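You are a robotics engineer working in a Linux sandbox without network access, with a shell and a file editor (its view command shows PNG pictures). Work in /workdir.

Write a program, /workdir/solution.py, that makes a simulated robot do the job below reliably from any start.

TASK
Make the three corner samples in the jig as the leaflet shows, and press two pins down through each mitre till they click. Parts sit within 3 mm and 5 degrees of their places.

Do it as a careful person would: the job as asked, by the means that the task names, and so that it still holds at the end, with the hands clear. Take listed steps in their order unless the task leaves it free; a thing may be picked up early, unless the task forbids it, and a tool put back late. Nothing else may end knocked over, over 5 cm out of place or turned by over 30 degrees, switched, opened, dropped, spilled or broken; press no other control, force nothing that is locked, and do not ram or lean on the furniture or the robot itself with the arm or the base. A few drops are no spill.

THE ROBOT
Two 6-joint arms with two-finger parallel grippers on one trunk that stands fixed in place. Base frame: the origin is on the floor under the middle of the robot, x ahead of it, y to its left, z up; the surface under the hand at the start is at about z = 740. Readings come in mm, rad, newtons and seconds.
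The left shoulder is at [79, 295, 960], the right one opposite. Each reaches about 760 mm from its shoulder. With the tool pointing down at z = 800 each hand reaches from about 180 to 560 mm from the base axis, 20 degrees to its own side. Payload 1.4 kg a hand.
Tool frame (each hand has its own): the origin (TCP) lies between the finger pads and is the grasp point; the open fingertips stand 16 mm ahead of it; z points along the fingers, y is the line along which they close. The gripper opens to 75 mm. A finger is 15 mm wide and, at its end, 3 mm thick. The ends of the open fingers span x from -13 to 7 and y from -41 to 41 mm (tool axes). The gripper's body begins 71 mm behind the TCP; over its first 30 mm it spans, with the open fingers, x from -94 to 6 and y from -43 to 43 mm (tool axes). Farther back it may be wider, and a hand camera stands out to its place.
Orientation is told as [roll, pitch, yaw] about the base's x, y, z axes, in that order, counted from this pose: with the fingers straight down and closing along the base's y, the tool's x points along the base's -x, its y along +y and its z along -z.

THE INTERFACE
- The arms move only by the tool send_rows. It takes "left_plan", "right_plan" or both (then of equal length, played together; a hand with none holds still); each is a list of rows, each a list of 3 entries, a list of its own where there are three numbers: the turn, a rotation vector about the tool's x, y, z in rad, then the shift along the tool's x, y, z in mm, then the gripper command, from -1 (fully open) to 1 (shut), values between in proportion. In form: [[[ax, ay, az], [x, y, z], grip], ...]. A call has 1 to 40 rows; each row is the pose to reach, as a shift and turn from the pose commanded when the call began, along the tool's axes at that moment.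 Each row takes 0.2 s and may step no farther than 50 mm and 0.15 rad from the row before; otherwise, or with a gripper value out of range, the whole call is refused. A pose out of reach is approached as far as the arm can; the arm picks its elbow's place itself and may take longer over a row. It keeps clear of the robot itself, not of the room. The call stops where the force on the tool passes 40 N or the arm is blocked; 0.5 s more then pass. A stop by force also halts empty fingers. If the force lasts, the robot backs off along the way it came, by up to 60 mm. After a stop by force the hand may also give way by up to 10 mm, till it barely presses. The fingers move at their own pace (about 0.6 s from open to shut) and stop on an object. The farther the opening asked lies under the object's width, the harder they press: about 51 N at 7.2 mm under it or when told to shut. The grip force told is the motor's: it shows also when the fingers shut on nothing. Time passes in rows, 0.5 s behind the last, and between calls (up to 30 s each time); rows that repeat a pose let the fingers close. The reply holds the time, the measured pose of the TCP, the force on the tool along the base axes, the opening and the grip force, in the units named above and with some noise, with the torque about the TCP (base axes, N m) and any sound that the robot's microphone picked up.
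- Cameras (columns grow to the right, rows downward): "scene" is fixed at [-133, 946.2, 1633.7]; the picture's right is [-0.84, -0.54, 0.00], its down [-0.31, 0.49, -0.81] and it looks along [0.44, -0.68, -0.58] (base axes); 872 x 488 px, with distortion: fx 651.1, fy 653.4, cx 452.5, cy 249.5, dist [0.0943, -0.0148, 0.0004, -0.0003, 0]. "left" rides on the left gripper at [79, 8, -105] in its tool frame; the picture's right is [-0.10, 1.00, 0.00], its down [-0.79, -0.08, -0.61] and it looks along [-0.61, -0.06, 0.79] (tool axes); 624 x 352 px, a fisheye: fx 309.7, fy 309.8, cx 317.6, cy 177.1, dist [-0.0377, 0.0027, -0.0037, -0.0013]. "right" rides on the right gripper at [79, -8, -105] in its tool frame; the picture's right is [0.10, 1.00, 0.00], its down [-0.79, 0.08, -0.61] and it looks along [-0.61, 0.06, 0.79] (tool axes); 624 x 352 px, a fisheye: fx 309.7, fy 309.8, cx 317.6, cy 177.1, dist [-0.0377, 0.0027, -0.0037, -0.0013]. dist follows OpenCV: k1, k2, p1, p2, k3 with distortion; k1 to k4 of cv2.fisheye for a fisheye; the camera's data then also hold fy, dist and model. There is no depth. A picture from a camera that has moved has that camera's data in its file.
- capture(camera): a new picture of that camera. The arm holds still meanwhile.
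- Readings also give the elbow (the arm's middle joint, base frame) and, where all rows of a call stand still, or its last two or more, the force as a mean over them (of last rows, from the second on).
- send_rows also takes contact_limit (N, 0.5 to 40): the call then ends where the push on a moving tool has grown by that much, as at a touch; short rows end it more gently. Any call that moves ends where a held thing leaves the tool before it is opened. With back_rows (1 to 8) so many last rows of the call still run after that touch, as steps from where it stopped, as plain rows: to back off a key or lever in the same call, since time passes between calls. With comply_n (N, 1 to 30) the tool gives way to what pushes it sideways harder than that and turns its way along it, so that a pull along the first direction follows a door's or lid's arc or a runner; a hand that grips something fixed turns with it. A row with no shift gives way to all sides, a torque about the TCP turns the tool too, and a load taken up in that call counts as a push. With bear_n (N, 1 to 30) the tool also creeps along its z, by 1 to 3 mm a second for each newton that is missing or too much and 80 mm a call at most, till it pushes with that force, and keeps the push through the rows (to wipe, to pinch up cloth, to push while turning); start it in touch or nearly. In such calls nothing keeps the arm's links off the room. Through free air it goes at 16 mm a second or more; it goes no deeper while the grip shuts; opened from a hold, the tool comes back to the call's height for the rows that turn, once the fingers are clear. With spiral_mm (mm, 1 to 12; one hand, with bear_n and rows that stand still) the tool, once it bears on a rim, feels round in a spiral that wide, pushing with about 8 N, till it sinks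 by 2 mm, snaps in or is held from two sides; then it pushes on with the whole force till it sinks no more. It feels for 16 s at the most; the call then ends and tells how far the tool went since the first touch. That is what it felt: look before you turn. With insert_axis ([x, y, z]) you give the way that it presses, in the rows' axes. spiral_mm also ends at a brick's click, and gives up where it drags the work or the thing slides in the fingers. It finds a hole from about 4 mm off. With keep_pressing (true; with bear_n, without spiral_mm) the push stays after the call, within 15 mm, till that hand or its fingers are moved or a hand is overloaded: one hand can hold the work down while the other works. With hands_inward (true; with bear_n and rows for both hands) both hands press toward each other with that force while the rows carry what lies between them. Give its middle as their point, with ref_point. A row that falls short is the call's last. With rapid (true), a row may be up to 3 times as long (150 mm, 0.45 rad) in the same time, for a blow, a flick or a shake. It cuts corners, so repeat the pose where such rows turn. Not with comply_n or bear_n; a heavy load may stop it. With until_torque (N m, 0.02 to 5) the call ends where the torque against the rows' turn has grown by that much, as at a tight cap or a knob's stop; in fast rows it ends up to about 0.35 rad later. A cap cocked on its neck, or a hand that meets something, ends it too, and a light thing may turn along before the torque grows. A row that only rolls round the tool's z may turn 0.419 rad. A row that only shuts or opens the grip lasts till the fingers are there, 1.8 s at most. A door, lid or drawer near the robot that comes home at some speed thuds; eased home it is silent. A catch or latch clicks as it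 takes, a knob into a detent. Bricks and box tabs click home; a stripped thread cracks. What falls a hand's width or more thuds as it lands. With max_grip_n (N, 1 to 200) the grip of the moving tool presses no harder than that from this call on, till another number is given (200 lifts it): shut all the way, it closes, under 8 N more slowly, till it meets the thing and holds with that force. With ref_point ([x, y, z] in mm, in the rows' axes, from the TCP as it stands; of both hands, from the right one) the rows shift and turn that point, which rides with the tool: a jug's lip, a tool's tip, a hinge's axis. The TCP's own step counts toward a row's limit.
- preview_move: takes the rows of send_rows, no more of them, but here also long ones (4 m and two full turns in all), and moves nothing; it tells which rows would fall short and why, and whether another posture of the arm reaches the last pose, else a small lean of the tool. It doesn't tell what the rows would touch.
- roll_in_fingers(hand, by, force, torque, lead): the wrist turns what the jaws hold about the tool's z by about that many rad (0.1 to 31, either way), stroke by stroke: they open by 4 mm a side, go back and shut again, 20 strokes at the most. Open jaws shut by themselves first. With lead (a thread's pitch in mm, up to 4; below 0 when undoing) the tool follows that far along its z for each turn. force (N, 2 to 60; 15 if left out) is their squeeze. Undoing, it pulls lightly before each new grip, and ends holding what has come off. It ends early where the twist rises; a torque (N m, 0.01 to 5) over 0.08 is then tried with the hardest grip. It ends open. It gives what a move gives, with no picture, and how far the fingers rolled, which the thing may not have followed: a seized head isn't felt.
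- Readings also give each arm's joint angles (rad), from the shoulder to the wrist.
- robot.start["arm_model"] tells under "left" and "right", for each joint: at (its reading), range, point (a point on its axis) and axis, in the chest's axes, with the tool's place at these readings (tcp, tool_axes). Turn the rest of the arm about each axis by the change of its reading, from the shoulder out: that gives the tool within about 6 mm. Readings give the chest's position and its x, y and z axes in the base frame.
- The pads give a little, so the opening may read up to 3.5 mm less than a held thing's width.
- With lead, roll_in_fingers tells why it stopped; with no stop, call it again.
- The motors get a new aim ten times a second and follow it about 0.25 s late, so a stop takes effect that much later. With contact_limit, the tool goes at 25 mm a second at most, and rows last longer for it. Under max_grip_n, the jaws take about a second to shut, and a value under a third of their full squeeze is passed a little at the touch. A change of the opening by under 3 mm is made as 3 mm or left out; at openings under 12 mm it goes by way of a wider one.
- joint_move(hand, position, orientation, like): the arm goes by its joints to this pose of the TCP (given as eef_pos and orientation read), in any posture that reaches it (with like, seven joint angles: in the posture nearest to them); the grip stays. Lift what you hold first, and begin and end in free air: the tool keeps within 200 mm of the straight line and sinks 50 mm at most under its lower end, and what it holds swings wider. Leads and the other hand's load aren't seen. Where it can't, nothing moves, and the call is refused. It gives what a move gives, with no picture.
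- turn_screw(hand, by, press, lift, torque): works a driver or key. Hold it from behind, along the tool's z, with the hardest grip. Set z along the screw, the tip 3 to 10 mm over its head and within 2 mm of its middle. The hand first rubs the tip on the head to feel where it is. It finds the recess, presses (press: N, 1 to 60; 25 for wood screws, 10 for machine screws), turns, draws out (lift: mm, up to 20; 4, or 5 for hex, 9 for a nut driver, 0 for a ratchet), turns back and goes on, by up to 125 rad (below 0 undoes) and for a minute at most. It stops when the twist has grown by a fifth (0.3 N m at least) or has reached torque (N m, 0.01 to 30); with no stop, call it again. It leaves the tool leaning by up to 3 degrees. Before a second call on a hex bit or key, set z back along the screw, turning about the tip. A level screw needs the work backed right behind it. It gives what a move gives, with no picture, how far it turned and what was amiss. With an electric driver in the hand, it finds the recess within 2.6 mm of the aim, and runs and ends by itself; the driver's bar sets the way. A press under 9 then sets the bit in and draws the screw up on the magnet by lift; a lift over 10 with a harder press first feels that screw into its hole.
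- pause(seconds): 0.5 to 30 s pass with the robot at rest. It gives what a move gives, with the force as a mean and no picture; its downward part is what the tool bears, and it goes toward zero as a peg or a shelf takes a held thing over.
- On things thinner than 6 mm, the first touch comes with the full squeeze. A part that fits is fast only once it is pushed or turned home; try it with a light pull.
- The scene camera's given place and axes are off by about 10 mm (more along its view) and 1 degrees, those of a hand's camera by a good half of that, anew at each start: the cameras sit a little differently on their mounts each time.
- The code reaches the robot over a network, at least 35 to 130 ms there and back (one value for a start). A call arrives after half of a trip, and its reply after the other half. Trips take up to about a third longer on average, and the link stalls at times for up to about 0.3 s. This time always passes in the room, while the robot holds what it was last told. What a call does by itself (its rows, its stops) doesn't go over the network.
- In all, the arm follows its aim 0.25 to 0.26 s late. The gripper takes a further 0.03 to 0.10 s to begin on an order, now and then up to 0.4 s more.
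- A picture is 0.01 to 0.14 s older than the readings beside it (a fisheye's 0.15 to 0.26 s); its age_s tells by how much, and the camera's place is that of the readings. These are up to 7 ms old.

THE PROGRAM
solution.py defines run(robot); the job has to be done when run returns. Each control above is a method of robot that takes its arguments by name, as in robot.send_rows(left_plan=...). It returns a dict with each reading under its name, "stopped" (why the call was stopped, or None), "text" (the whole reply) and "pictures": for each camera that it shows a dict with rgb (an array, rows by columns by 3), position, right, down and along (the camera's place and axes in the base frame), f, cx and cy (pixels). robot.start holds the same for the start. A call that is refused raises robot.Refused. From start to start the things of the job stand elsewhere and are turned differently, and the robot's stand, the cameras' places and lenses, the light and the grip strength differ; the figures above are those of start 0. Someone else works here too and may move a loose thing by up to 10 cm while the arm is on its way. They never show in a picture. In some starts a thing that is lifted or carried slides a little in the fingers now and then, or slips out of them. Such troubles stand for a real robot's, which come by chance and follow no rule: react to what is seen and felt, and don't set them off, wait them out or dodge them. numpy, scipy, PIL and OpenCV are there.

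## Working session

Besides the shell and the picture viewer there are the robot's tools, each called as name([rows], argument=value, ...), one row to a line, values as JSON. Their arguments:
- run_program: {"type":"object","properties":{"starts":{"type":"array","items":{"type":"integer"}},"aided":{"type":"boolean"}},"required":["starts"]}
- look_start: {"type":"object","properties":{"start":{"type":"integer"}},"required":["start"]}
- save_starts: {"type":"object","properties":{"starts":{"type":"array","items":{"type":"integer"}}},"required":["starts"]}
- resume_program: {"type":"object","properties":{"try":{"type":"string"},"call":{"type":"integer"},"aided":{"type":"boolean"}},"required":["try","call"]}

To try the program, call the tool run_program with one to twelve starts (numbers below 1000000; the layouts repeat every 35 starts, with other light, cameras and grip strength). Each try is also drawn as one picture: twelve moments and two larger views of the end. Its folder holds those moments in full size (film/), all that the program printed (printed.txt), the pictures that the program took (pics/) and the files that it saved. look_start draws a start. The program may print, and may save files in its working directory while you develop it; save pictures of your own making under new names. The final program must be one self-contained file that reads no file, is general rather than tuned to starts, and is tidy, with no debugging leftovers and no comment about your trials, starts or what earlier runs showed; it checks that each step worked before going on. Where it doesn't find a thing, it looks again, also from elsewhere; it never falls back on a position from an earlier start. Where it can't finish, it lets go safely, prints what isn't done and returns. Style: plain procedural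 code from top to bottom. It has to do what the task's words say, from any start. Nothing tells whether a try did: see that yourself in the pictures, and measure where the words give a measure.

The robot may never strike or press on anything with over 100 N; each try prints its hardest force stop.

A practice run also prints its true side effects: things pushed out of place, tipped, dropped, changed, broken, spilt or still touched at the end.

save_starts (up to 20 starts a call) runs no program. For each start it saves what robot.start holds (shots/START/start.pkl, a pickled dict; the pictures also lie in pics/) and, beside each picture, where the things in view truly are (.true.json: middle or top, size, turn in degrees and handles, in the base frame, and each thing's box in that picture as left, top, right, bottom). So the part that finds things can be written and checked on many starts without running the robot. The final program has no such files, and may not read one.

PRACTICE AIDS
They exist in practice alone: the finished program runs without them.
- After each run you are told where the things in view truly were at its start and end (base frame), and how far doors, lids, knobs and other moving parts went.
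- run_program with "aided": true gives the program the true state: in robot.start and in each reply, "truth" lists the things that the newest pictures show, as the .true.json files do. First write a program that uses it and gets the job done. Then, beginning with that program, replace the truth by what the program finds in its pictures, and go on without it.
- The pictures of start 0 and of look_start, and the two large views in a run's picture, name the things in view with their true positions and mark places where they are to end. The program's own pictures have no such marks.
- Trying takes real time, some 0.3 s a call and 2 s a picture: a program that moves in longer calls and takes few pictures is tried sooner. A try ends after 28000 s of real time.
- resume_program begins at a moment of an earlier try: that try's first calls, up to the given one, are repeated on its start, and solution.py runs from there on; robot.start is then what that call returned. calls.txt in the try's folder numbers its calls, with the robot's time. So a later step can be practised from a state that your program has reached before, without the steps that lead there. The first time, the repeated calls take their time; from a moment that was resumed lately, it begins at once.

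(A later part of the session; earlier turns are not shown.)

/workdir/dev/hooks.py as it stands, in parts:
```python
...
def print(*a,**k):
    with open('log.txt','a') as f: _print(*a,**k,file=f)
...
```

View /workdir/tmp/sheet.png

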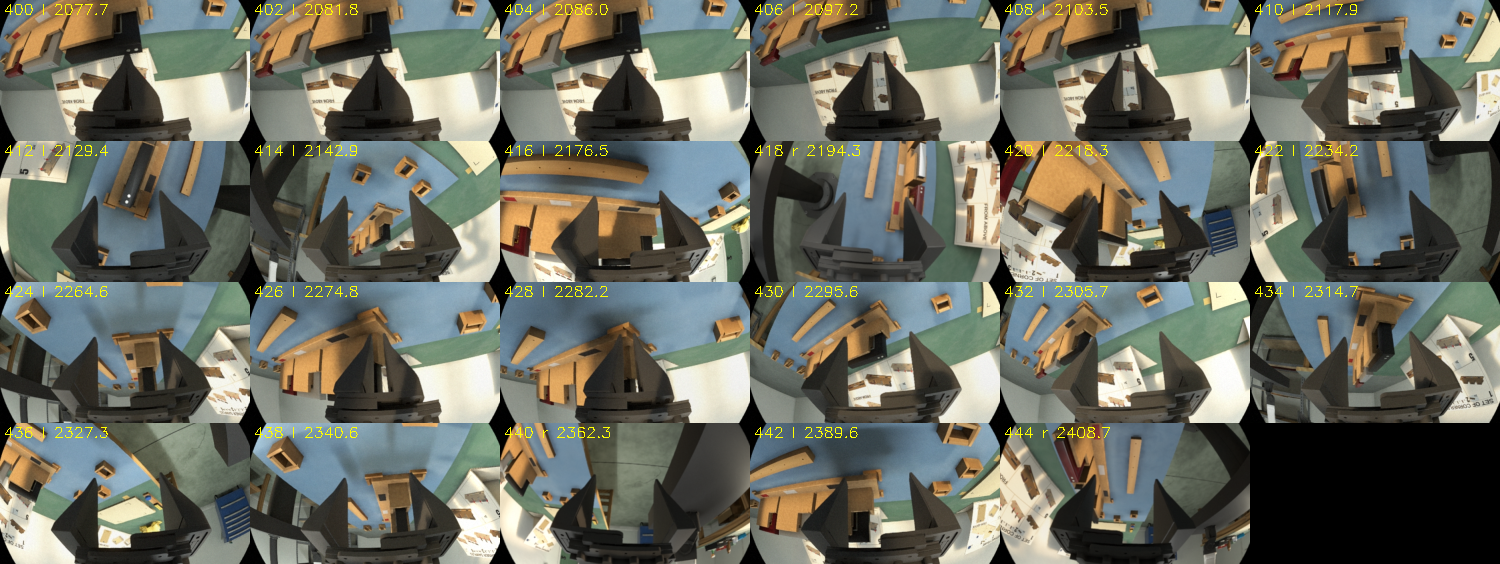

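```bash
cd /workdir; cat src/h_pins.py src/i_loose.py src/j_run.py
```

```text
# ---------------------------------------------------------------- seeing the pins

def summit(scores):
    """The place of the highest score, to a fraction of a cell, and that score."""
    i, j = np.array(np.unravel_index(scores[1:-1, 1:-1].argmax(), np.array(scores.shape) - 2)) + 1
    trios = scores[i - 1:i + 2, j], scores[i, j - 1:j + 2]
    return np.array([i, j]) + [np.clip((a - c) / min(a - 2 * b + c, -1e-6) / 2, -0.5, 0.5) for a, b, c in trios], scores[i, j]


def tip_scores(picture, centre, along):
    """How well a thin bar that runs along a direction ends at each half pixel about centre."""
    v, u = np.meshgrid(np.arange(-24, 24.1, 0.5), np.arange(-18, 18.1, 0.5), indexing='ij')
    uv = centre + v[..., None] * along + u[..., None] * [along[1], -along[0]]
    patch = sample(picture['soft'], uv)
    stands_out = norm((patch - median_filter(patch, (1, 23, 1))) @ (np.eye(3) * 2 - 1 / 3))
    material = cast(seen_from(picture['pose'], world_items()) + picture['own'], pixel_rays(picture, uv.reshape(-1, 2)))[2]
    seen = cv2.erode((material == MATERIAL['blue']).reshape(u.shape).astype(np.uint8), np.ones((5, 13), np.uint8)) * 1.0
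    v, u = np.meshgrid(np.arange(-9, 9.1, 0.5), np.arange(-4.5, 4.6, 0.5), indexing='ij')
    bar, flanks = np.exp(-(u / 1.5) ** 2), (np.abs(u) > 2.4) * 1.0
    end, shaft, beyond, beside = [correlate(stands_out * seen, w) / (correlate(seen, w) + 0.1 * w.sum()) for w in (
        bar * (v < 0) * (v > -3.1), bar * (v < 0), bar * (v > 0) * (v < 3.1), flanks * (v < 3))]
    scores = np.minimum(end, 1.3 * shaft) - beyond + 0.5 * (np.minimum(shaft, 1.3 * end) - 2 * beside)
    return (scores * cv2.erode(seen, np.ones((9, 1), np.uint8)))[20:-20, 18:-18]


def take_clue(pin, end, normals, point):
    """Takes in that an end of a held pin lies on planes through a point. The longer a normal, the surer its plane."""
    def misfit(ends):
        return np.r_[pin['clues'] @ np.r_[ends, -1], 10 * (norm(ends[3:] - ends[:3]) - PIN_LENGTH)]

    pin['clues'] = np.vstack([pin['clues'], np.c_[normals * (end == 'head'), normals * (end == 'tip'), normals @ point]])
    pin['head'], pin['tip'] = least_squares(misfit, np.r_[pin['head'], pin['tip']]).x.reshape(2, 3)


def doubt_pin(pin, along, head, tip):
    """From now on a held pin's place is known only this well: along it, and across it at its head and at its tip."""
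    shank, pin['clues'] = unit(pin['tip'] - pin['head']), np.zeros((0, 7))
    axes = np.array([shank, np.cross(shank, (0, 1, 0)), (0, 1, 0)])
    take_clue(pin, 'head', axes / [[along], [head], [0.05]], pin['head'])
    take_clue(pin, 'tip', axes[1:] / tip, pin['tip'])
    pin['shifted'] = along > 1


def across_sight(hand, point):
    """Two directions square to the camera's line of sight to a point of the tool, the first one along the pads."""
    ray = unit(point - S[hand]['mount'][:3, 3])
    down = unit(np.cross((0, 1, 0), ray))
    return np.array([down, np.cross(ray, down)])


def see_head(hand, pin, picture):
    """Measures the held pin's head, where it ends the sliver of the board's blue that shows between the fingers."""
    def blue_at(points):
        return sample(picture['soft'], project(picture, apply(view, points))) @ (-1, 0, 1)

    view = inv(S[hand]['mount'])
    slit = pin['head'] + np.arange(-12, 7.1, 0.25)[:, None] * across_sight(hand, pin['head'])[0]
    blue = blue_at(slit[:, None] + grid([0], np.arange(-1, 1.1, 0.25), [0])).mean(1)
    blue /= max(np.median(blue_at(grid([-2, 0, 2, 4], [-6, -4, 4, 6], [28.0, 32.0]))), 10)
    behind = cast(seen_from(picture['pose'], world_items()), unit(apply(view, slit)))[2] == MATERIAL['blue']
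    drop = np.convolve(blue, np.sign(np.arange(-6, 7)) / 6, 'same') * (np.convolve(behind, np.ones(17), 'same') == 17)
    note('    head', DEV['n'], drop.argmax() / 4 - 12, '%.2f' % drop.max())
    if drop.max() > 0.15:
        rim = slit[drop.argmax()]
        down = across_sight(hand, rim)[:1]
        take_clue(pin, 'head', down / 0.25, rim + 2 * down[0] * norm(np.cross(down[0], unit(pin['tip'] - pin['head']))))


def see_tip(hand, pin, picture):
    """Measures the held pin's tip against the blue of the board. Tells whether it was seen."""
    view, shank = inv(S[hand]['mount']), unit(pin['tip'] - pin['head'])
    end = apply(view, pin['tip'] - shank)  # the very point is too thin to show
    centre = project(picture, end)
    along = unit(centre - project(picture, apply(view, pin['head'])))
    place, score = summit(tip_scores(picture, centre, along))
    note('    tip', DEV['n'], place / 2 - [14, 9], '%.0f' % score)
    if score > 16:
        pixel = centre + (place / 2 - [14, 9]) @ [along, [along[1], -along[0]]]
        tip = apply(inv(view), pixel_rays(picture, pixel[None])[0] * norm(end)) + shank
        take_clue(pin, 'tip', across_sight(hand, tip) / 0.2, tip)
    return score > 16


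def see_hole(picture, name, pin):
    """Measures a hole in a sample's top, unless the hand or the pin hides it."""
    view, hole = inv(picture['pose']), S['holes'][name]
    shank = project(picture, apply(view @ picture['tool'], np.linspace(pin['head'], pin['tip'], 20)))
    hidden = cast(picture['own'], unit(apply(view, hole + grid([-2.5, 2.5], [-2.5, 2.5], [0]))))[1].max() >= 0
    if hidden or norm(shank - project(picture, apply(view, hole))).min() < 6.5:
        return
    patch = sample(picture['soft'], project(picture, apply(view, hole + grid(*[np.arange(-4, 4.1, 0.25)] * 2, [0]))))
    odd = (norm(patch - np.median(patch, 0)) / norm(np.median(patch, 0))).reshape(33, 33)
    place, strength = summit((cv2.GaussianBlur(odd, (0, 0), 2.5) - cv2.GaussianBlur(odd, (0, 0), 7))[8:-8, 8:-8])
    if strength > 0.06 and np.abs(place - 8).max() < 7.4:
        S['holes'][name] = hole + np.r_[place * 0.25 - 2, 0] * min(strength / 0.2, 0.85)
    note('    hole', DEV['n'], place * 0.25 - 2, '%.2f' % strength, (S['holes'][name] - [JIG_X, STATION_Y[name[0]] + HOLES_Y[name[1]], 0])[:2])


# ---------------------------------------------------------------- handling the pins

HEAD_IN_HAND = np.array([1.5, 0.0, 11.5])
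SHOULDER = np.eye(6)[1]
BENT_ELBOW = 0.6  # a straighter elbow comes to rest too far off its aim for fine work
PIN_SEARCH = [(0, 0), (0, 0), (-0.6, 0), (0.9, 0), (0, 1), (0, -1), (0, 0), (-1.6, 0), (-0.9, 1), (-0.9, -1), (1, 1), (1, -1),
              (1.8, 0), (0, 0), (0, 0), (0, 0)]
PRESS_SEARCH = [-1.2, -2.2, -0.2, -1.2, -3.2, 0.8, -1.7, -0.7, -2.7, 1.8]
PIN_PATIENCE = 1500  # seconds
CORRIDOR_X = -16.0  # midway between the strip and the jig
INSPECT_X = -118.0  # in front of the strip, where the pin mirrors the table and not the board


def pin_yaw(world, hand, head, pitch, heights):
    """The least cost, and its yaw, for a pitched tool that has a pin's head at these heights over a place."""
    towards, best = head - apply(inv(S['board']), (60, 300 * SIDE[hand], 0)), (np.inf, 0.0)
    for turn in (0, 0.3, -0.3, 0.6, -0.6, 1.0, -1.0):
        yaw = np.arctan2(towards[1], towards[0]) + turn
        T = tool_pose(head, yaw, pitch) @ shift(-HEAD_IN_HAND)
        way = [joints_for(hand, shift(height * UP) @ T) for height in heights]
        if any(q is None for q in way):
            continue
        cost = 0.3 * turn ** 2 + 0.3 * yaw ** 2 + max(posture_cost(q) + 20 * max(BENT_ELBOW + 0.3 - q[2], 0) ** 2 for q in way)
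        if cost < best[0] and clearance(world, hand_solids(shift(min(heights) * UP) @ T, 12)) > 0.5:
            best = cost, yaw
    return best


def plan_pin(k, name):
    """The hand and its pitch for a pin and a hole, with its yaw at each of them. None if no hand reaches both."""
    world, least, plan = obstacles(), np.inf, None
    for pitch in np.arange(0, 1.01, 0.1):
        lean_cost = 4 * pitch ** 2 + 20 * max(pitch - 0.6, 0) ** 2
        for hand in HANDS if lean_cost < least else ():
            cost, yaw = pin_yaw(world, hand, S['holes'][name] + PIN_LENGTH * UP, pitch, (-14, 16))
            pick_cost, pick_yaw = pin_yaw(world, hand, S['pins'][k], pitch, (0, 30))
            if lean_cost + cost + 0.4 * pick_cost < least:
                least, plan = lean_cost + cost + 0.4 * pick_cost, (hand, pitch, pick_yaw, yaw)
    return plan


def holds_pin(hand):
    return bool(1.0 < S[hand]['gap'] < 5)


def take_pin(hand, top, yaw, pitch, tries):
    """Draws up a standing pin by its head, gripping so much lower at each try. Gives it in the tool's frame, or None."""
    T = tool_pose(top, yaw, pitch) @ shift(-HEAD_IN_HAND)
    for lower in tries:
        S[hand]['opening'] = 14.0
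        move_to(hand, shift(30 * UP) @ T)
        look(hand)
        slide_to(hand, T)
        for _ in range(2):
            settle(hand, shift(-lower * UP) @ T, HEAD_IN_HAND, (0.8, 0.8, 0.02), 6)
            tool = look(hand)['tool']
        head, tip = apply(inv(tool), [top, top - PIN_LENGTH * UP]) * [1, 0, 1]
        set_gap(hand, 0.0)
        if not holds_pin(hand):
            set_gap(hand, 14.0)
        slide_to(hand, shift(22 * UP) @ T, 5)
        note('  take', top[1].round(), 'gap', S[hand]['gap'], apply(inv(tool), top))
        if holds_pin(hand):
            pin = {'head': head, 'tip': tip}
            doubt_pin(pin, 0.4, 0.8, 1.4)
            return pin
    return None


def inspect_pin(hand, pin, y, yaw):
    """Holds the pin before the board's blue and measures both its ends. Tells whether its tip showed."""
    middle, world = (pin['head'] + pin['tip']) / 2, obstacles()
    for pitch, aside in ((0.15, 30), (0, 0), (-0.12, 60), (0.3, 70), (-0.25, 20)):
        R = tool_pose(UP, yaw, pitch)[:3, :3]
        ray = R @ unit(middle - S[hand]['mount'][:3, 3])
        T = pose(R, (INSPECT_X, y + aside * SIDE[hand], 0) - 60 * ray) @ shift(-middle)
        if holds_pin(hand) and clearance(world, hand_solids(T, 3), 14) == 14 and move_to(hand, T):
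            picture = look(hand)
            see_head(hand, pin, picture)
            if holds_pin(hand) and see_tip(hand, pin, picture):
                return True
    return False


def head_room(pin, R):
    """How high the held pin's head stays over the fingertips, with the tool turned to R."""
    return ((pin['head'] - grid([-5.9, 6.5], [0], [16.5])) @ R[2]).max()


def upright_turn(hand, pin, name, yaw, pitch):
    """The tool's turn that stands the held pin upright over its hole, as nearly as the arm allows."""
    x, y, z = unit(pin['tip'] - pin['head'])
    for part in (1, 0.7, 0.35, 0):
        roll = np.clip(y, -0.05, 0.05) - np.arcsin(y)
        R = rot_z(yaw) @ rot_x(part * roll) @ rot_y(-pitch - part * np.clip(np.arctan2(x, z) - pitch, -0.35, 0.35)) @ DOWN
        way = [joints_for(hand, pose(R, S['holes'][name] + height * UP) @ shift(-pin['head'])) for height in (7, 41)]
        if all(q is not None and q[2] > BENT_ELBOW for q in way):
            break
    return R


def shoulder_fall(hand, point):
    """The way that a point of the tool rises with the shoulder, for each mm of height, and the mm that it sinks per rad."""
    rate = board_jacobian(hand, point)[:3, 1]
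    return rate / rate[2], -rate[2]


def aim_over(hand, point, R, target):
    """Holds a point of the tool where the shoulder alone will bring it down on a place, which target tells from each
    picture. Gives its height over that place, or None."""
    for attempt in range(10):
        picture = look(hand)
        goal, place, slope = target(picture), apply(picture['tool'], point), shoulder_fall(hand, point)[0]
        if goal is None:
            break
        miss = goal + 4.5 * slope - place
        across = (miss - slope * miss[2])[:2]
        if norm(across) < 0.4 + 0.08 * attempt and abs(miss[2]) < 2.5:
            note('   aimed', attempt, DEV['n'], across, pin_truth(DEV['hole']))
            return place[2] - goal[2]
        settle(hand, pose(R, apply(tool_now(hand), point) + miss) @ shift(-point), point, (0.35, 1.8, 0.06), 5, slope)
        rest(hand)
    note('   aimed X', DEV['n'], [0, 0])
    return None


def dip(hand, point, depth):
    """Lowers a point of the tool softly, by the shoulder alone."""
    start = S[hand]['q'] + friction_lead(hand, SHOULDER)
    parts = np.linspace(0, depth, int(depth / 1.5) + 2)
    send(hand, [start + SHOULDER * part / shoulder_fall(hand, point)[1] for part in parts])


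def seen_over(hand, point, name):
    """Where a point of the pushing tool is seen, counted from a hole."""
    return apply(look(hand, True)['tool'], point) - S['holes'][name]


def land(hand, point, name, height):
    """Lowers a point of the tool from a height over a hole till it rests or is well in.
    Gives where it is seen after the first dip and after the last."""
    places = []
    for _ in range(3):
        dip(hand, point, 4 + np.clip(height, 0, 9))
        places.append(seen_over(hand, point, name))
        note('   dip', DEV['n'], places[-1], S[hand]['force'], pin_truth(name))
        before, height = height, places[-1][2]
        if height < -4 or height > before - 0.8:
            break
    return places[0], places[-1]


def sample_rise(name, picture, most):
    """How far, up to about so much, a sample's lying leg has been raised at its holes, be it level or by that end alone."""
    leg, rises = station_legs(name[0])[1], np.arange(0, max(most, 6) + 3, 4)
    guesses = [shift(rise * UP) @ seat(leg) for rise in rises]
    guesses += [seat(leg) @ turned_about((0, -50, -15), (rise / 90, 0, 0)) for rise in rises[1:]]
    fits = [fit_leg(leg, guess, [picture], (0.3, 0.5, 1.2, 0.015, 0.015, 0.008), (5, 3)) for guess in guesses]
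    best = max(fits, key=lambda fit: fit['score'] + 0.04 * (fit is fits[0]))
    note('   rise', DEV['n'], np.array([fit['score'] for fit in fits]), '%.1f' % (apply(best['pose'], (0, 40, 15))[2] - SAMPLE_TOP), legtruth(None, leg))
    return apply(best['pose'], (0, 40, 15))[2] - SAMPLE_TOP


def lift_pin(hand, pin, name, on_top):
    """Lifts the held pin off a sample, and tells whether it came free; a sample that comes along is set down again.

    The deeper the pin has been led, the more it may have shifted in the fingers; if it has rested on the sample's top,
    that tells how far its tip stands out.
    """
    tool = look(hand, True)['tool']
    depth = SAMPLE_TOP - apply(tool, pin['tip'])[2]
    doubt_pin(pin, *np.minimum(np.array([0.3, 0.7, 1.5]) + abs(depth) * np.array([0.5, 0.3, 1.5]), (4, 2.5, 12)))
    if on_top or abs(depth) < 1.3:
        take_clue(pin, 'tip', tool[2:3, :3] / 0.35, pin['tip'] + depth * tool[2, :3])
        pin['shifted'] = False
    ease(hand)
    start, deep = tool_now(hand), depth > 4 and not on_top
    for rise in np.arange(8, depth + 18, 7) if deep else [max(depth, 0) + 12]:
        free = shift(rise * UP) @ start
        for pull in (0, 1.5, 3, 5, 8, 12):
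            if tool_now(hand)[2, 3] < free[2, 3] - 4:
                follow(hand, between(hand, S[hand]['q'], joints_toward(hand, free), 3), leading(hand, pin['head'], pull * UP))
                note('   lift', pull, (tool_now(hand) - free)[:3, 3]) if pull else None
        if deep and sample_rise(name, look(hand, True), (tool_now(hand) - start)[2, 3]) > 3.5:
< truncated lines 285-575 >
...           for _ in range(2):
                look_for(middle[None], 170, pictures, views)
            found = refit_pin(pictures, found, (0.5, PIN_LENGTH - 0.5))
            if found['shows'] > 0.66 or found['shows'] > 0.5 and found['sure']:
                return dict(found, pictures=pictures[-4:])
    return None


# ---------------------------------------------------------------- taking up a pin that has fallen

STRIP_X, STRIP_HALF, STRIP_TOP = -59.7, 12.1, 11.6


def grip_spot(found, along):
    """The point of a found pin's axis so far from its head, at the height that it has on what it lies on."""
    spot = found['head'] + along * found['shank']
    room = cast(seen_from(shift(spot + 4 * UP), world_items()), -UP[None])[0][0] - 4
    return spot + (2 - 0.055 * along - room) * UP * (room < 4.5 and abs(found['shank'][2]) < 0.25)


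def pin_grip_choices(hand, found, head_cost):
    """The tool's turns for a grip on a fallen pin, each with how far from the head it grips and its pitch, the best first."""
    choices, skews = [], [0, -0.15, 0.15, -0.3, 0.3, -0.6, 0.6, -0.9, 0.9]
    for half, skew, pitch, roll in grid([0, np.pi], skews, np.arange(-0.4, 0.9, 0.1), [0, -0.13, 0.13]):
        R = rot_z(np.arctan2(*found['shank'][1::-1]) + half + skew) @ rot_x(roll) @ rot_y(-pitch) @ DOWN
        x, y, z = found['shank'] @ R
        q = inverse(hand, S[hand]['stand'] @ pose(R, found['head']) @ shift(-14 * UP))
        cost = 4 * pitch ** 2 + 100 * roll ** 2 + posture_cost(q)
        lean = abs(np.arctan2(x, z) - 0.33) - 0.47  # what the arm can't take off the pin's lean
        if joint_margins(q).min() > 0 and abs(y) < 0.32 and lean < 1.46:
            choices.append((cost + head_cost + 15 * y ** 2 + 25 * max(lean - 0.9, 0) ** 2, 0.5, pitch, R))
        if joint_margins(q).min() > -0.1:
            choices += [(cost + 2 + 3 * y ** 2 + along / 10, along, pitch, R) for along in (9, 13, 17)]
    return [choice[1:] for choice in sorted(choices, key=lambda choice: choice[0])]


def fits(hand, world, T, opening):
    return clearance(world, hand_solids(T, opening), 1) > 0.2 and joints_for(hand, T) is not None


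def open_place(hand, world, R, pad, shank, y):
    """The tool's pose for laying a pin that it holds by the shank into the open, along the strip if it can. Or None."""
    way = unit(np.cross(R[:, 1], UP) * (np.cross(R[:, 1], UP) @ shank))
    turns = np.arange(-3, 3.1, 0.25)
    ways = np.array([rot_z(turn) @ way for turn in turns])
    for turn in turns[np.argsort(0.1 * np.abs(turns) - np.abs(ways[:, 1]) - ways @ (0.2, 0.3 * SIDE[hand], 0))]:
        T = pose(rot_z(turn) @ R, (CORRIDOR_X, np.clip(y, -200, 200), 4)) @ shift(-pad)
        if fits(hand, world, T, 13) and fits(hand, world, shift(20 * UP) @ T, 13):
            return T
    return None


def plan_pin_grip(hand, found, head_cost):
    """How to grip a fallen pin by its head or else, to move it into the open, by its shank. None if neither can be done."""
    world = obstacles()
    for along, pitch, R in pin_grip_choices(hand, found, head_cost):
        spot, pad = grip_spot(found, along), np.array([0.3 + np.clip(13 * pitch, -3.3, 3.6 if along < 1 else 4.6), 0, 12])
        fingers = hand_solids(pose(R, spot + 0.2 * UP) @ shift(-pad), 4)[:2]
        pad[2] += np.clip(-clearance(world, fingers, 0.5) / -R[2, 2], 0, 2.9 if along < 1 else 3.4)
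        for opening, aside in ((11, 0), (11, -2), (11, 2), (7, -1), (7, 1))[:3 if along < 1 else 5]:
            opening += 14 * (found['shank'] @ R)[1] ** 2
            T = pose(R, spot) @ shift(-pad - (0, aside, 0))
            if all(fits(hand, world, shift(height * UP) @ T, opening + 1) for height in (0.9 + 4 * abs(R[2, 1]), 25)):
                place = open_place(hand, world, R, pad, found['shank'], spot[1]) if along > 1 else T
                if place is not None:
                    return {'turn': R, 'pad': pad + (0, aside, 0), 'along': along, 'opening': opening, 'open place': place}
    return None


def grip_fallen_pin(hand, found, grip):
    """Shuts the fingers slowly on a fallen pin with their tips on the ground, and lifts it. Gives it in the tool's frame."""
    R, pad, S[hand]['opening'] = grip['turn'], grip['pad'], grip['opening']
    move_to(hand, pose(R, grip_spot(found, grip['along']) + 25 * UP) @ shift(-pad))
    found.update(refit_pin(found['pictures'] + [look(hand)], found, (0.5,)))
    spot = grip_spot(found, grip['along'])
    slide_to(hand, pose(R, spot + 7 * UP) @ shift(-pad))
    height = aim_over(hand, pad, R, lambda picture: spot) or apply(tool_now(hand), pad)[2] - spot[2]
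    dip(hand, pad, height + (5 if pad[2] > 12.5 else 0))
    if grip['opening'] > 10:
        set_gap(hand, 7.0)
    tool = look(hand, True)['tool']
    note('   down', DEV['n'], apply(tool, pad) - spot, pad, S[hand]['gap'], S[hand]['force'], loose_truth(found))
    for force in (7, 200):
        set_gap(hand, 0.0, max_grip_n=force)
    head, shank = apply(inv(tool), spot) * (1, 0, 1), found['shank'] @ tool[:3, :3]
    note('   shut', S[hand]['gap'], S['reply'][hand + '_finger_force'], head, shank)
    ease(hand)
    slide_to(hand, shift(20 * UP) @ tool_now(hand), 5)
    return {'head': head, 'tip': head + PIN_LENGTH * shank}


def leaning_pose(pin, foot, lean, pitch, length=PIN_LENGTH):
    """The pose of a pitched tool whose pin leans away from the robot over a foot."""
    head = foot + (length * np.sin(lean), 0, max(PIN_LENGTH * np.cos(lean), 4.5))
    return tool_pose(head, 0, pitch) @ shift(-pin['head'])


def plan_swing(hand, pin, foot, lie, pitch):
    """The pin's first lean and the tool's first and last pitch for standing it up over a foot, or None."""
    world, pitches, side = obstacles(), grid(np.arange(-0.4, 0.85, 0.1), np.arange(0, 0.95, 0.1)), np.sign(lie - pitch)
    for first, last in pitches[np.argsort(np.abs(lie - pitches[:, 0]) + 2 * np.abs(pitch - pitches[:, 1]))]:
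        lean = side * max(side * (lie - first), 1.05)  # the board flattens a steeper pin, so that its tip is sure to be low
        tools = [leaning_pose(pin, foot, *state) for state in ((lean, first, 29), (lean, first), (0.5 * side, first), (0, last))]
        tools.append(shift((-30 * max(side, 0), 0, 30)) @ tools[2])  # where the arm aims to push
        if all(fits(hand, world, shift(-1.3 * UP) @ T, 3) for T in tools):
            return lean, first, last
    return None


def stand_pin(hand, pin, y, pitch):
    """Turns a pin between the pads till it hangs straight down from a tool of about that pitch.

    Its tip is set against the strip's side, and its head is pushed up over the tip, step by step. Tells whether it did.
    """
    lie = np.arctan2(*(pin['tip'] - pin['head'])[::2])
    side = np.sign(lie - pitch)
    foot = np.array([STRIP_X + side * (STRIP_HALF + 0.6), y, 2.0])
    plan = abs(lie - pitch) > 0.15 and plan_swing(hand, pin, foot, lie, pitch)
    if not plan:
        return False
    (lean, now, last), push, went = plan, 0.0, True
    move_to(hand, shift(20 * UP) @ leaning_pose(pin, foot, lean, now, 29))
    look(hand)
    slide_to(hand, leaning_pose(pin, foot, lean, now, 29), 5)
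    settle(hand, leaning_pose(pin, foot, lean, now, 26), pin['head'], (1.5, 1, 0.03), 4)
    note('   swing', DEV['n'], 'lie %.2f first %.2f last %.2f' % (lie, now, last), loose_truth(None, tool_now(hand), pin))
    for step in range(16):
        before, goal = lean, side * max(side * lean - 0.22 * (step > 0), 0)
        now += np.clip(last - now, -0.2, 0.2) * (abs(lean) < 0.6 or not went)
        force = np.array([-np.clip(3.5 * np.sin(goal) + side * push, -8, 8), 0, 0])
        went = follow(hand, [joints_toward(hand, leaning_pose(pin, foot, goal, now))] * 2, leading(hand, pin['head'], force))
        tool = look(hand, True)['tool']
        away = np.clip(side * (apply(tool, pin['head'])[0] - foot[0]) / (PIN_LENGTH - 0.7), -1, 1)
        lean = side * min(np.arcsin(away), side * before + 0.08, 1.45)
        note('    lean %.2f pitch %.2f' % (lean, now), force[0].round(1), apply(tool, pin['head']) - foot, S[hand]['force'], S[hand]['gap'], loose_truth(None, tool, pin)[:30])
        if side * lean < 0.1 and abs(last - now) < 0.01 or not holds_pin(hand):
            break
        push = push + 1 if step and side * (before - lean) < 0.06 and side * lean > 0.1 else 0.6 * push
    across = (pin['tip'] - pin['head'])[1] / 2
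    lean *= 1.8 if side * lean < 0 else 1  # past upright it turns about the strip's edge
    way = np.array([-np.sin(lean), 0, -np.cos(lean)]) @ tool[:3, :3] * (1, 0, 1)
    pin['tip'] = pin['head'] + (0, across, 0) + np.sqrt(PIN_LENGTH ** 2 - across ** 2) * unit(way)
    note('   swung', DEV['n'], loose_truth(None, tool, pin))
    ease(hand)
    slide_to(hand, shift((4 * side, 0, 20)) @ tool_now(hand), 5)
    return True


def recover_pin(hand, place, y, pitch):
    """Finds a pin that was lost over a place and takes it up by its head. Gives it in the tool's frame, or None."""
    moved = missed = False
    for _ in range(8):
        found = find_pin(hand, place)
        grip = found and plan_pin_grip(hand, found, -5 if moved else 6 * (missed or not found['sure']))
        note('  fallen', found and (found['head'], found['shank']), grip and (grip['along'], grip['pad'], grip['turn'][:, 2], grip['turn'][:, 1]))
        if grip is None:
            return None
        park(OTHER[hand])
        pin, moved = grip_fallen_pin(hand, found, grip), grip['along'] > 1
        if moved:
            move_to(hand, shift(20 * UP) @ grip['open place'])
            look(hand)
            slide_to(hand, grip['open place'], 5)
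            set_gap(hand, 12.0)
            slide_to(hand, shift(20 * UP) @ tool_now(hand))
        elif holds_pin(hand):
            stand_pin(hand, pin, y, pitch)
            if holds_pin(hand):
                doubt_pin(pin, 1.5, 1.5, 4)
                return pin
        place, missed = apply(tool_at(hand, S[hand]['shut at']), HEAD_IN_HAND), not moved
    return None


def retake_pin(hand, name, y, yaw, pitch):
    """Takes up the pin that the hand has just lost, be it in its hole or fallen. Gives it in the tool's frame, or None."""
    place = apply(tool_at(hand, S[hand]['shut at']), HEAD_IN_HAND)
    note('  PIN LOST', place, extra())
    pin = norm(place - S['holes'][name] - 15 * UP) < 20 and take_pin(hand, S['holes'][name] + 16 * UP, yaw, pitch, (0,))
    if pin:
        doubt_pin(pin, 1.5, 2, 3)
    return pin or recover_pin(hand, place, y, pitch)


def ready_pin(hand, pin, name, y, pick_yaw, yaw, pitch):
    """Measures the held pin; if it has shifted in the fingers, it is stood up as needed and its tip is felt.
    Gives the tool's turn for setting it in its hole, or None if it is held too badly for that."""
    for attempt in range(5):
        seen = inspect_pin(hand, pin, y, pick_yaw)
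        if not holds_pin(hand) or pin['shifted'] and not seen:
            return None
        R = upright_turn(hand, pin, name, yaw, pitch)
        lean = np.arccos(min((R @ unit(pin['head'] - pin['tip']))[2], 1))
        note('   ready', seen, pin['shifted'], pin['head'], pin['tip'], 'lean %.2f room %.1f' % (lean, head_room(pin, R)), held_truth(pin))
        if lean > 0.17 and attempt < 3 and stand_pin(hand, pin, y, pitch):
            doubt_pin(pin, 1.5, 1.5, 4)
        elif lean > 0.35 or head_room(pin, R) > 12:
            return None
        elif pin['shifted']:
            feel_tip(hand, pin, name, R)
        else:
            return R
    return None


def set_pin(k, name):
    """Brings a pin from the strip through a hole. Tells whether it clicked home."""
    plan = plan_pin(k, name)
    note('pin', name, plan and (plan[0], np.round(plan[1:], 2)), 't %.0f' % S['reply']['clock'], DEV.update(hole=name) or '')
    if plan is None:
        return False
    hand, pitch, pick_yaw, yaw = plan
    park(OTHER[hand])
    y, S['drift'], deadline = PIN_PLACES[k][1], rot_z(yaw) @ (0.45, 0, 0), S['reply']['clock'] + PIN_PATIENCE
    pin, S['pins'][k], S['clicked'] = take_pin(hand, S['pins'][k], pick_yaw, pitch, (0, 1, 2)), None, False
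    for aside in PIN_SEARCH:
        pin = pin if pin and holds_pin(hand) else retake_pin(hand, name, y, yaw, pitch)
        if not pin:
            return False
        R = ready_pin(hand, pin, name, y, pick_yaw, yaw, pitch)
        if R is None and holds_pin(hand):
            lay_down_pin(hand, pin, y, pick_yaw, pitch)
        height = None if R is None else enter_hole(hand, pin, name, R, rot_z(yaw) @ (*aside, 0))
        if height is not None and drive_pin(hand, name, height + 1, yaw, pitch):
            return True
        if S['reply']['clock'] > deadline:
            break
    if holds_pin(hand):
        lay_down_pin(hand, pin, y, pick_yaw, pitch)
    return False


# ---------------------------------------------------------------- the job

EASY_REACH = 502  # the board's distance up to which the arms have bend to spare at the jig


def seat_legs():
    """Seats the uprights, and then the lying legs on them; each gets a second chance."""
    for kind in LEG_AXES:
        for colour in 2 * LEG_COLOURS:
            upright, lying = station_legs(colour)
            leg = upright if kind == 'upright' else lying
            if not leg['seated'] and (leg is upright or upright['seated']):
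                seat_leg(leg)


def do_job():
    """The leaflet's steps: the uprights, the lying legs, the outer pins and the inner pins.

    A far board is drawn nearer. That may topple loose legs, so it waits for the pins where the legs can do without.
    """
    survey()
    beyond = S['board'][0, 3] - EASY_REACH
    if beyond < 53:
        seat_legs()
    if beyond > 13:
        draw_board(min(beyond, 34) if beyond < 53 else 42)
    seat_legs()
    from_left = sorted(S['holes'], key=lambda name: -S['holes'][name][1])
    for name in S['holes']:
        if all(leg['seated'] for leg in station_legs(name[0])) and set_pin(from_left.index(name), name):
            S['pinned'].append(name)


def let_go(hand):
    """Sets down on the board what the hand still holds."""
    if S[hand]['holds']:
        put(hand, {})
    elif holds_pin(hand):
        lay_down_pin(hand, {'head': HEAD_IN_HAND, 'tip': HEAD_IN_HAND + PIN_LENGTH * UP}, 60 * SIDE[hand], 0, 0.2)


def run(robot):
    begin(robot)
    try:
        do_job()
    except (robot.Refused, ArithmeticError, LookupError, TypeError, ValueError) as error:
        note(__import__('traceback').format_exc())
        print(f'The job was broken off: {error!r}')
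    for hand in HANDS:
        let_go(hand)
        park(hand)
    undone = [f"the {leg['colour']} {leg['kind']} leg is not in the jig" for leg in S['legs'] if not leg['seated']]
    undone += [f"the {colour} sample's {('outer', 'inner')[k]} pin is not home" for colour, k in S['holes']
               if (colour, k) not in S['pinned']]
    print('Not done: ' + '; '.join(undone) + '.' if undone else 'All three samples are made and pinned.')
```

```bash
cd /workdir; ls runs/058_start3059/pics | grep png | sed -n '385,416p' | tr '\n' ' '; ls runs/058_start3059; python - <<'E'
import glob,cv2,numpy as np
fs=sorted(glob.glob('runs/058_start3059/pics/*.png'))
print(len(fs), fs[412])
ims=[cv2.imread(fs[i]) for i in (404,406,408,410,412,422)]
ims=[cv2.resize(i[20:230,180:460],None,fx=2.2,fy=2.2,interpolation=cv2.INTER_CUBIC) for i in ims]
cv2.imwrite('tmp/z.png',np.vstack([np.hstack(ims[:3]),np.hstack(ims[3:])]))
E
sed -n '1440,1560p' runs/058_start3059/calls.txt | awk '{printf "%s:%s:%s  ", $1,$2,$4} END{print ""}'
```

```text
777_left.png 779_left.png 780_left.png 785_left.png 788_left.png 795_left.png 802_left.png 809_left.png 813_left.png 815_left.png 818_left.png 819_left.png 824_left.png 827_left.png 834_left.png 836_left.png 838_left.png 839_left.png 841_left.png 843_left.png 845_left.png 847_left.png 849_left.png 851_left.png 853_left.png 855_left.png 857_left.png 859_left.png 861_left.png 869_left.png 873_left.png 875_left.png calls.txt
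film
film.png
pics
printed.txt
solution.py
450 runs/058_start3059/pics/861_left.png
1440:2037.0:send_rows  1441:2037.9:joint_move  1442:2038.0:capture  1443:2038.9:send_rows  1444:2039.8:joint_move  1445:2039.9:capture  1446:2042.0:send_rows  1447:2042.2:capture  1448:2043.9:send_rows  1449:2044.2:capture  1450:2046.2:send_rows  1451:2046.3:capture  1452:2048.3:send_rows  1453:2048.4:capture  1454:2050.3:send_rows  1455:2050.5:capture  1456:2052.4:send_rows  1457:2052.6:capture  1458:2055.0:send_rows  1459:2055.2:capture  1460:2058.3:send_rows  1461:2059.1:send_rows  1462:2060.0:send_rows  1463:2061.0:send_rows  1464:2062.3:send_rows  1465:2063.7:send_rows  1466:2064.7:joint_move  1467:2064.8:capture  1468:2065.7:send_rows  1469:2066.6:send_rows  1470:2067.4:send_rows  1471:2068.2:send_rows  1472:2069.1:send_rows  1473:2069.9:joint_move  1474:2070.0:capture  1475:2070.9:send_rows  1476:2071.8:send_rows  1477:2072.8:send_rows  1478:2073.7:joint_move  1479:2073.8:capture  1480:2075.7:send_rows  1481:2075.8:capture  1482:2077.6:send_rows  1483:2077.7:capture  1484:2079.6:send_rows  1485:2079.8:capture  1486:2081.7:send_rows  1487:2081.8:capture  1488:2083.8:send_rows  1489:2083.9:capture  1490:2085.8:send_rows  1491:2086.0:capture  1492:2088.4:send_rows  1493:2088.5:capture  1494:2091.5:send_rows  1495:2092.5:send_rows  1496:2093.3:send_rows  1497:2094.6:send_rows  1498:2096.3:send_rows  1499:2097.1:joint_move  1500:2097.2:capture  1501:2099.0:send_rows  1502:2099.1:capture  1503:2100.0:send_rows  1504:2100.9:send_rows  1505:2101.7:send_rows  1506:2102.6:send_rows  1507:2103.4:send_rows  1508:2103.5:capture  1509:2105.2:send_rows  1510:2106.9:send_rows  1511:2108.7:send_rows  1512:2112.4:send_rows  1513:2113.2:joint_move  1514:2113.4:capture  1515:2116.9:send_rows  1516:2117.8:joint_move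  1517:2117.9:capture  1518:2121.9:send_rows  1519:2122.8:joint_move  1520:2122.9:capture  1521:2128.4:send_rows  1522:2129.3:joint_move  1523:2129.4:capture  1524:2135.4:send_rows  1525:2136.2:joint_move  1526:2136.4:capture  1527:2141.9:send_rows  1528:2142.8:joint_move  1529:2142.9:capture  1530:2147.0:send_rows  1531:2147.8:joint_move  1532:2156.3:send_rows  1533:2157.3:joint_move  1534:2157.4:capture  1535:2168.8:send_rows  1536:2169.6:joint_move  1537:2175.5:send_rows  1538:2176.4:joint_move  1539:2176.5:capture  1540:2179.3:send_rows  1541:2180.1:joint_move  1542:2180.3:capture  1543:2187.0:send_rows  1544:2187.9:joint_move  1545:2193.3:send_rows  1546:2194.2:joint_move  1547:2194.3:capture  1548:2199.9:send_rows  1549:2200.8:joint_move  1550:2205.7:send_rows  1551:2206.5:joint_move  1552:2206.6:capture  1553:2217.3:send_rows  1554:2218.2:joint_move  1555:2218.3:capture  1556:2224.8:send_rows  1557:2225.6:joint_move  1558:2225.7:capture  1559:2233.2:send_rows  1560:2234.1:joint_move  
```

```bash
cd /workdir; sed -n '283,480p' src/h_pins.py
```

```text
                note('   lift', pull, (tool_now(hand) - free)[:3, 3]) if pull else None
        if deep and sample_rise(name, look(hand, True), (tool_now(hand) - start)[2, 3]) > 3.5:
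            follow(hand, between(hand, S[hand]['q'], joints_toward(hand, start), 2), leading(hand, pin['head'], -UP))
            return False
    return True


def feel_tip(hand, pin, name, R):
    """Sets the held pin's tip softly on the flat of a sample's top, beside the holes."""
    spot, height = np.array([JIG_X, STATION_Y[name[0]] + 24, SAMPLE_TOP + 2]), np.inf
    move_to(hand, pose(R, spot + 16 * UP) @ shift(-pin['tip']))
    aim_over(hand, pin['tip'], R, lambda picture: spot)
    for _ in range(8):
        dip(hand, pin['tip'], 4.5)
        before, height = height, seen_over(hand, pin['tip'], name)[2]
        note('   feel', DEV['n'], apply(DEV['T'], pin['tip']) - spot + 2 * UP, held_truth(pin))
        if height < -7 or before - height < 0.8 and height < 4:
            break
    lift_pin(hand, pin, name, True)


def sink_pin(hand, pin, name, R):
    """Leads the pin on lightly. Where it catches, it is by turns swayed ever wider, pushed ever harder and leaned
    toward the corner. Tells whether it went halfway down."""
    T, height = pose(R, S['holes'][name]) @ shift(-pin['head']), seen_over(hand, pin['head'], name)[2]
    halfway = max(13.5, head_room(pin, R) + 2)
    for turn in range(24):
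        if height < halfway or height > 20.5 and turn > 3 or not holds_pin(hand):
            break
        radius, force = min(0.3 + 0.4 * turn, 6.5), 1 if height > 20.5 else 2.5
        if turn % 2 and turn > 2 and height < 19:
            radius, force = 0, min(3.5 + 0.6 * turn, 12)
        circle = [rot_z(1.9 * (turn + part)) @ (radius, 0, height - 2) for part in (0.5, 1)]
        if turn % 4 == 0 and turn > 2 and height < 19:
            circle = [(x, min(4 + turn / 4, 7), height - 2) for x in (0.7, -0.7)]
        follow(hand, [joints_toward(hand, shift(place) @ T) for place in circle], leading(hand, pin['head'], -force * UP))
        height = seen_over(hand, pin['head'], name)[2]
        note('   sink', turn, apply(DEV['T'], pin['head']) - S['holes'][name], S[hand]['force'], pin_truth(name))
    return height < halfway


def pin_is_guided(hand, pin, name, R):
    """Urges the held pin to both sides. One in its hole holds the hand there; one that has folded aside lets it go."""
    ease(hand)
    height = max(seen_over(hand, pin['head'], name)[2], head_room(pin, R) + 3)
    T, places = pose(R, S['holes'][name] + height * UP) @ shift(-pin['head']), []
    for aside in (5, -5):
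        follow(hand, [joints_toward(hand, shift(0.5 * UP) @ T @ shift((0, aside, 0)))] * 2)
        places.append(seen_over(hand, pin['head'], name))
    note('   guided %.1f' % norm((places[0] - places[1])[:2]), places[1], pin_truth(name))
    settle(hand, T, pin['head'], (0.6, 2, 0.05), 4)
    return norm((places[0] - places[1])[:2]) < 5.5 and norm((places[0] + places[1])[:2] / 2) < 3.5


def push_down(hand, point, name, lowest, most):
    """Pushes harder and harder with a point of the tool, till the pin has clicked and its head is down, or till the
    point is as low as it can get. Gives its place then, counted from the hole."""
    arm, lead, start = S[hand], leading(hand, point, -UP), tool_now(hand)
    q, top = joints_toward(hand, shift(-2 * UP) @ start), apply(start, point)[2] - SAMPLE_TOP
    for force in range(4, most + 1, 4):
        went = send(hand, between(hand, arm['aim'], q + lead * force, 6) + [q + lead * force])
        place = seen_over(hand, point, name)
        note('   push', force, apply(DEV['T'], point) - S['holes'][name], arm['force'], arm['gap'], pin_truth(name), extra())
        if S['clicked'] and (place[2] < 2.2 or force >= 16) or place[2] < lowest or not went:
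            break
    if went:
        send(hand, between(hand, arm['aim'], joints_toward(hand, shift((place[2] - top) * UP) @ start), 20))
    ease(hand)
    return place


def enter_hole(hand, pin, name, R, aside):
    """Brings the held pin down its hole as far as the fingers let it, and gives its head's height then.
    If it doesn't get there, it is lifted out again, unless it is stuck; the next aim allows for how it has drifted."""
    def target(picture):
        see_hole(picture, name, pin)
        return S['holes'][name] + aside - S['drift'] if holds_pin(hand) else None

    move_to(hand, pose(R, S['holes'][name] + 16 * UP) @ shift(-pin['tip']))
    height = aim_over(hand, pin['tip'], R, target)
    if height is None:
        slide_to(hand, shift(10 * UP) @ tool_now(hand), 3)
        return None
    note('   held', aside - S['drift'], held_truth(pin))
    first, last = land(hand, pin['tip'], name, height)
    if last[2] > -1.3:
        S['drift'] = np.clip(S['drift'] + 0.35 * (first - aside), -1.5, 1.5) * (1, 1, 0)
    for stuck in (False, True):
        if last[2] <= -1.3 and sink_pin(hand, pin, name, R) and (stuck or pin_is_guided(hand, pin, name, R)):
            least = head_room(pin, R)
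            height = push_down(hand, pin['head'], name, least + 0.8, 20)[2]
            if height < max(least + 2.6, 9.3) or not holds_pin(hand):
                return max(height, least if holds_pin(hand) else 14)
        if lift_pin(hand, pin, name, False):
            return None
    return max(seen_over(hand, pin['head'], name)[2], head_room(pin, R))


def press_pin(hand, name, height, R, aside):
    """Presses a pin that stands so high with the lowest edge of the shut fingertips, if that comes down over its head.
    Tells whether the pin is home: it has clicked, or its head bears the hardest push right on the sample's top."""
    edge, home = np.array([np.clip(0.3 - 16 * R[2, 0], 0, 6), 0, 16]), False
    slide_to(hand, pose(R, S['holes'][name] + (height + 12) * UP) @ shift(-edge))
    set_gap(hand, 0.0)
    rest(hand)
    above = aim_over(hand, edge, R, lambda picture: S['holes'][name] + aside + height * UP)
    for _ in range(3 if above is not None else 0):
        dip(hand, edge, above + 2.5)
        place = seen_over(hand, edge, name)
        note('   dip', DEV['n'], place, S[hand]['force'], pin_truth(name))
        before, above = above, place[2] - height
        if above < 1 or before - above < 0.6:
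            if norm((place - aside)[:2]) < 2.7:
                place = push_down(hand, edge, name, 0.6, 24)
                home = norm(place[:2]) < 2.2 and 0.75 < place[2] < 1.6
            break
    ease(hand)
    return home or S['clicked']


def drive_pin(hand, name, height, yaw, pitch):
    """Lets go of a pin that stands so high in its hole, and presses it home. Tells whether it got there."""
    note('   after', DEV['n'], height, pin_truth(name))
    set_gap(hand, 12.0)
    home = False
    for aside in PRESS_SEARCH:
        slide_to(hand, shift(8 * UP) @ tool_now(hand))
        if home or S['clicked']:
            break
        home = press_pin(hand, name, height, tool_pose(UP, yaw, pitch)[:3, :3], rot_z(yaw) @ (aside, 0, 0))
        note('   pressed', DEV['n'], S['clicked'], home, pin_truth(name))
    slide_to(hand, shift(14 * UP) @ tool_now(hand))
    return home or S['clicked']


def lay_down_pin(hand, pin, y, yaw, pitch):
    """Lets go of a pin just over the board."""
    note('  LAY DOWN', pin['head'], pin['tip'])
    R = tool_pose(UP, yaw, pitch)[:3, :3]
    T = pose(R, (CORRIDOR_X, y, max((R @ (pin['head'] - pin['tip']))[2], head_room(pin, R)) + 1)) @ shift(-pin['head'])
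    move_to(hand, shift(25 * UP) @ T)
    slide_to(hand, T)
    set_gap(hand, 14.0)
    slide_to(hand, shift(20 * UP) @ tool_now(hand))
```

View /workdir/tmp/z.png

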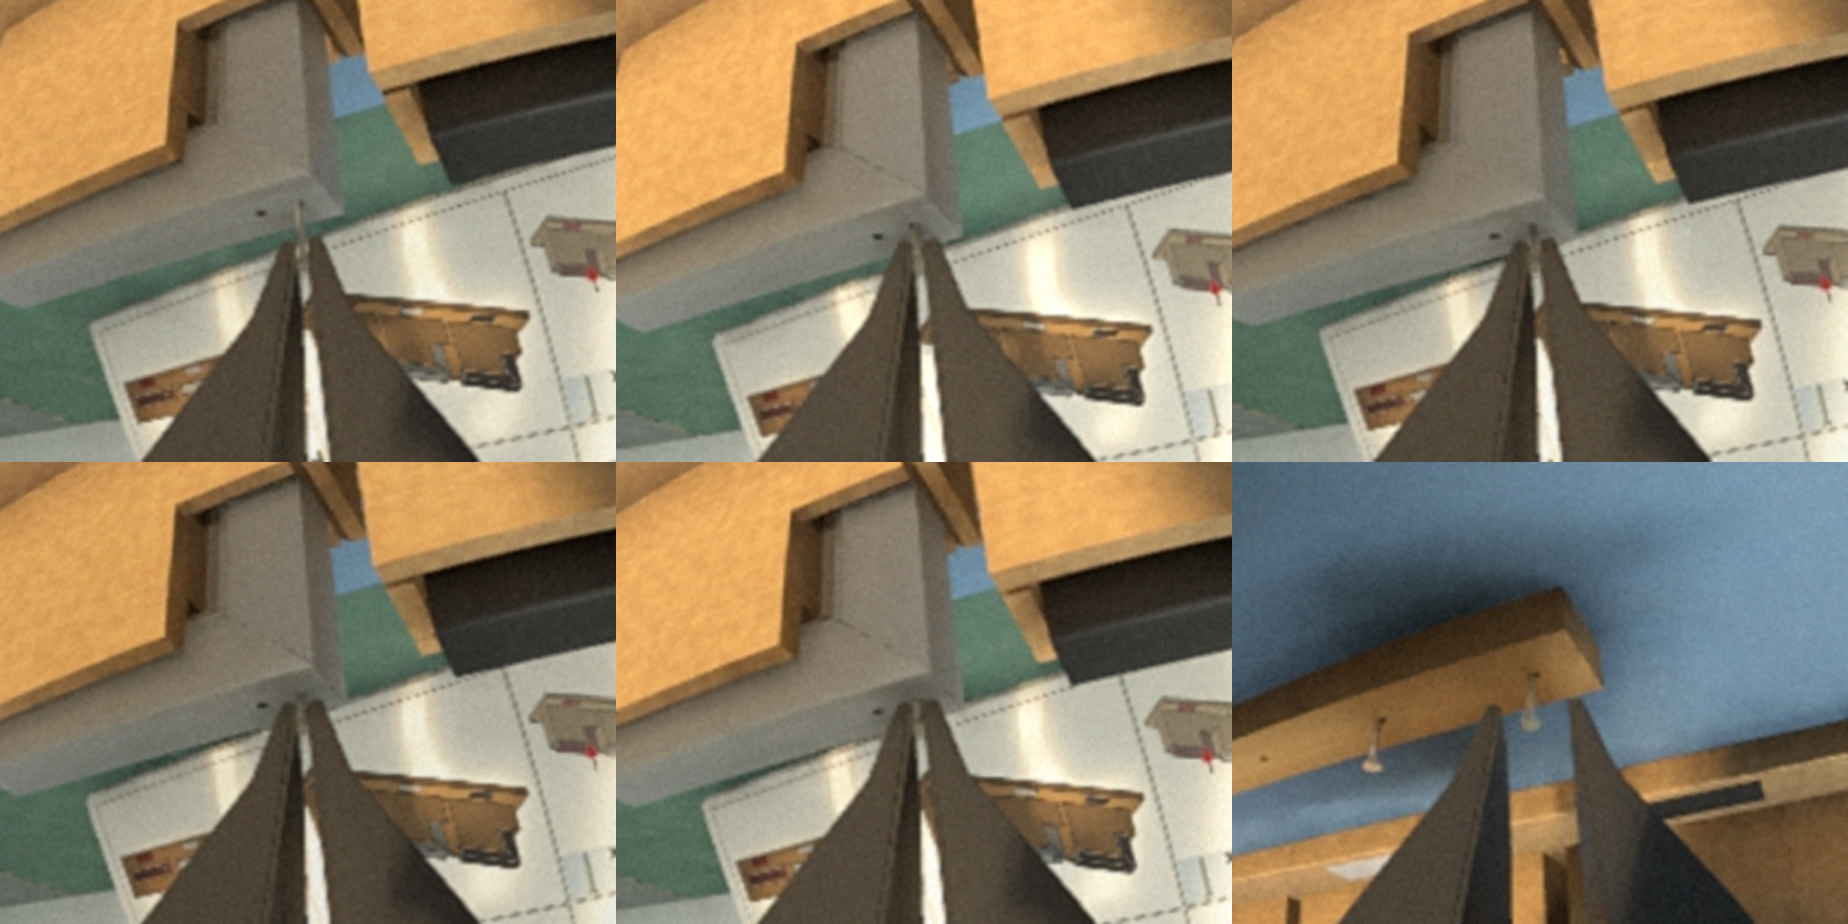

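```bash
cd /workdir; cat sheet.py; python - <<'E'
import glob,cv2,numpy as np,os
fs=sorted([f for f in glob.glob('runs/058_start3059/pics/*.png') if not os.path.basename(f).startswith('000')],key=lambda f:int(os.path.basename(f).split('_')[0]))
print(len(fs), fs[412])
idx=[376,380,384,388,390,392,394,396,397,398,399,400,402,404,405,406,407,408,410,412]
ims=[]
for i in idx:
    im=cv2.imread(fs[i]); im=cv2.resize(im[70:200,240:400],None,fx=2.4,fy=2.4,interpolation=cv2.INTER_CUBIC)
    im=np.clip((im/255.)**0.7*255,0,255).astype(np.uint8)
    cv2.putText(im,'%d %s'%(i,os.path.basename(fs[i])[:4]),(3,18),0,0.6,(0,255,255),1)
    ims.append(im)
cv2.imwrite('tmp/z.png',np.vstack([np.hstack(ims[k:k+5]) for k in range(0,20,5)]))
E
```

```text
import sys,glob,cv2,numpy as np
run,a,b,step=sys.argv[1],int(sys.argv[2]),int(sys.argv[3]),int(sys.argv[4]) if len(sys.argv)>4 else 1
cols=int(sys.argv[5]) if len(sys.argv)>5 else 5
ts=[l.split()[1] for l in open(f'runs/{run}/calls.txt') if l.strip().endswith('capture')]
fs=[f for f in sorted(glob.glob(f'runs/{run}/pics/*.png'),key=lambda f:int(f.split('/')[-1].split('_')[0])) if not f.split('/')[-1].startswith('000')]
ims=[]; w=1500//cols; h=w*352//624
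for k in range(a,min(b,len(fs)),step):
    im=cv2.resize(cv2.imread(fs[k]),(w,h),interpolation=cv2.INTER_AREA); cv2.putText(im,'%d %s %s'%(k,fs[k].split('_')[-1][0],ts[k]),(3,14),0,0.5,(0,255,255),1); ims.append(im)
while len(ims)%cols: ims.append(ims[0]*0)
cv2.imwrite('tmp/sheet.png',np.vstack([np.hstack(ims[i:i+cols]) for i in range(0,len(ims),cols)])); print(len(fs),len(ts))
447 runs/058_start3059/pics/1588_left.png
```

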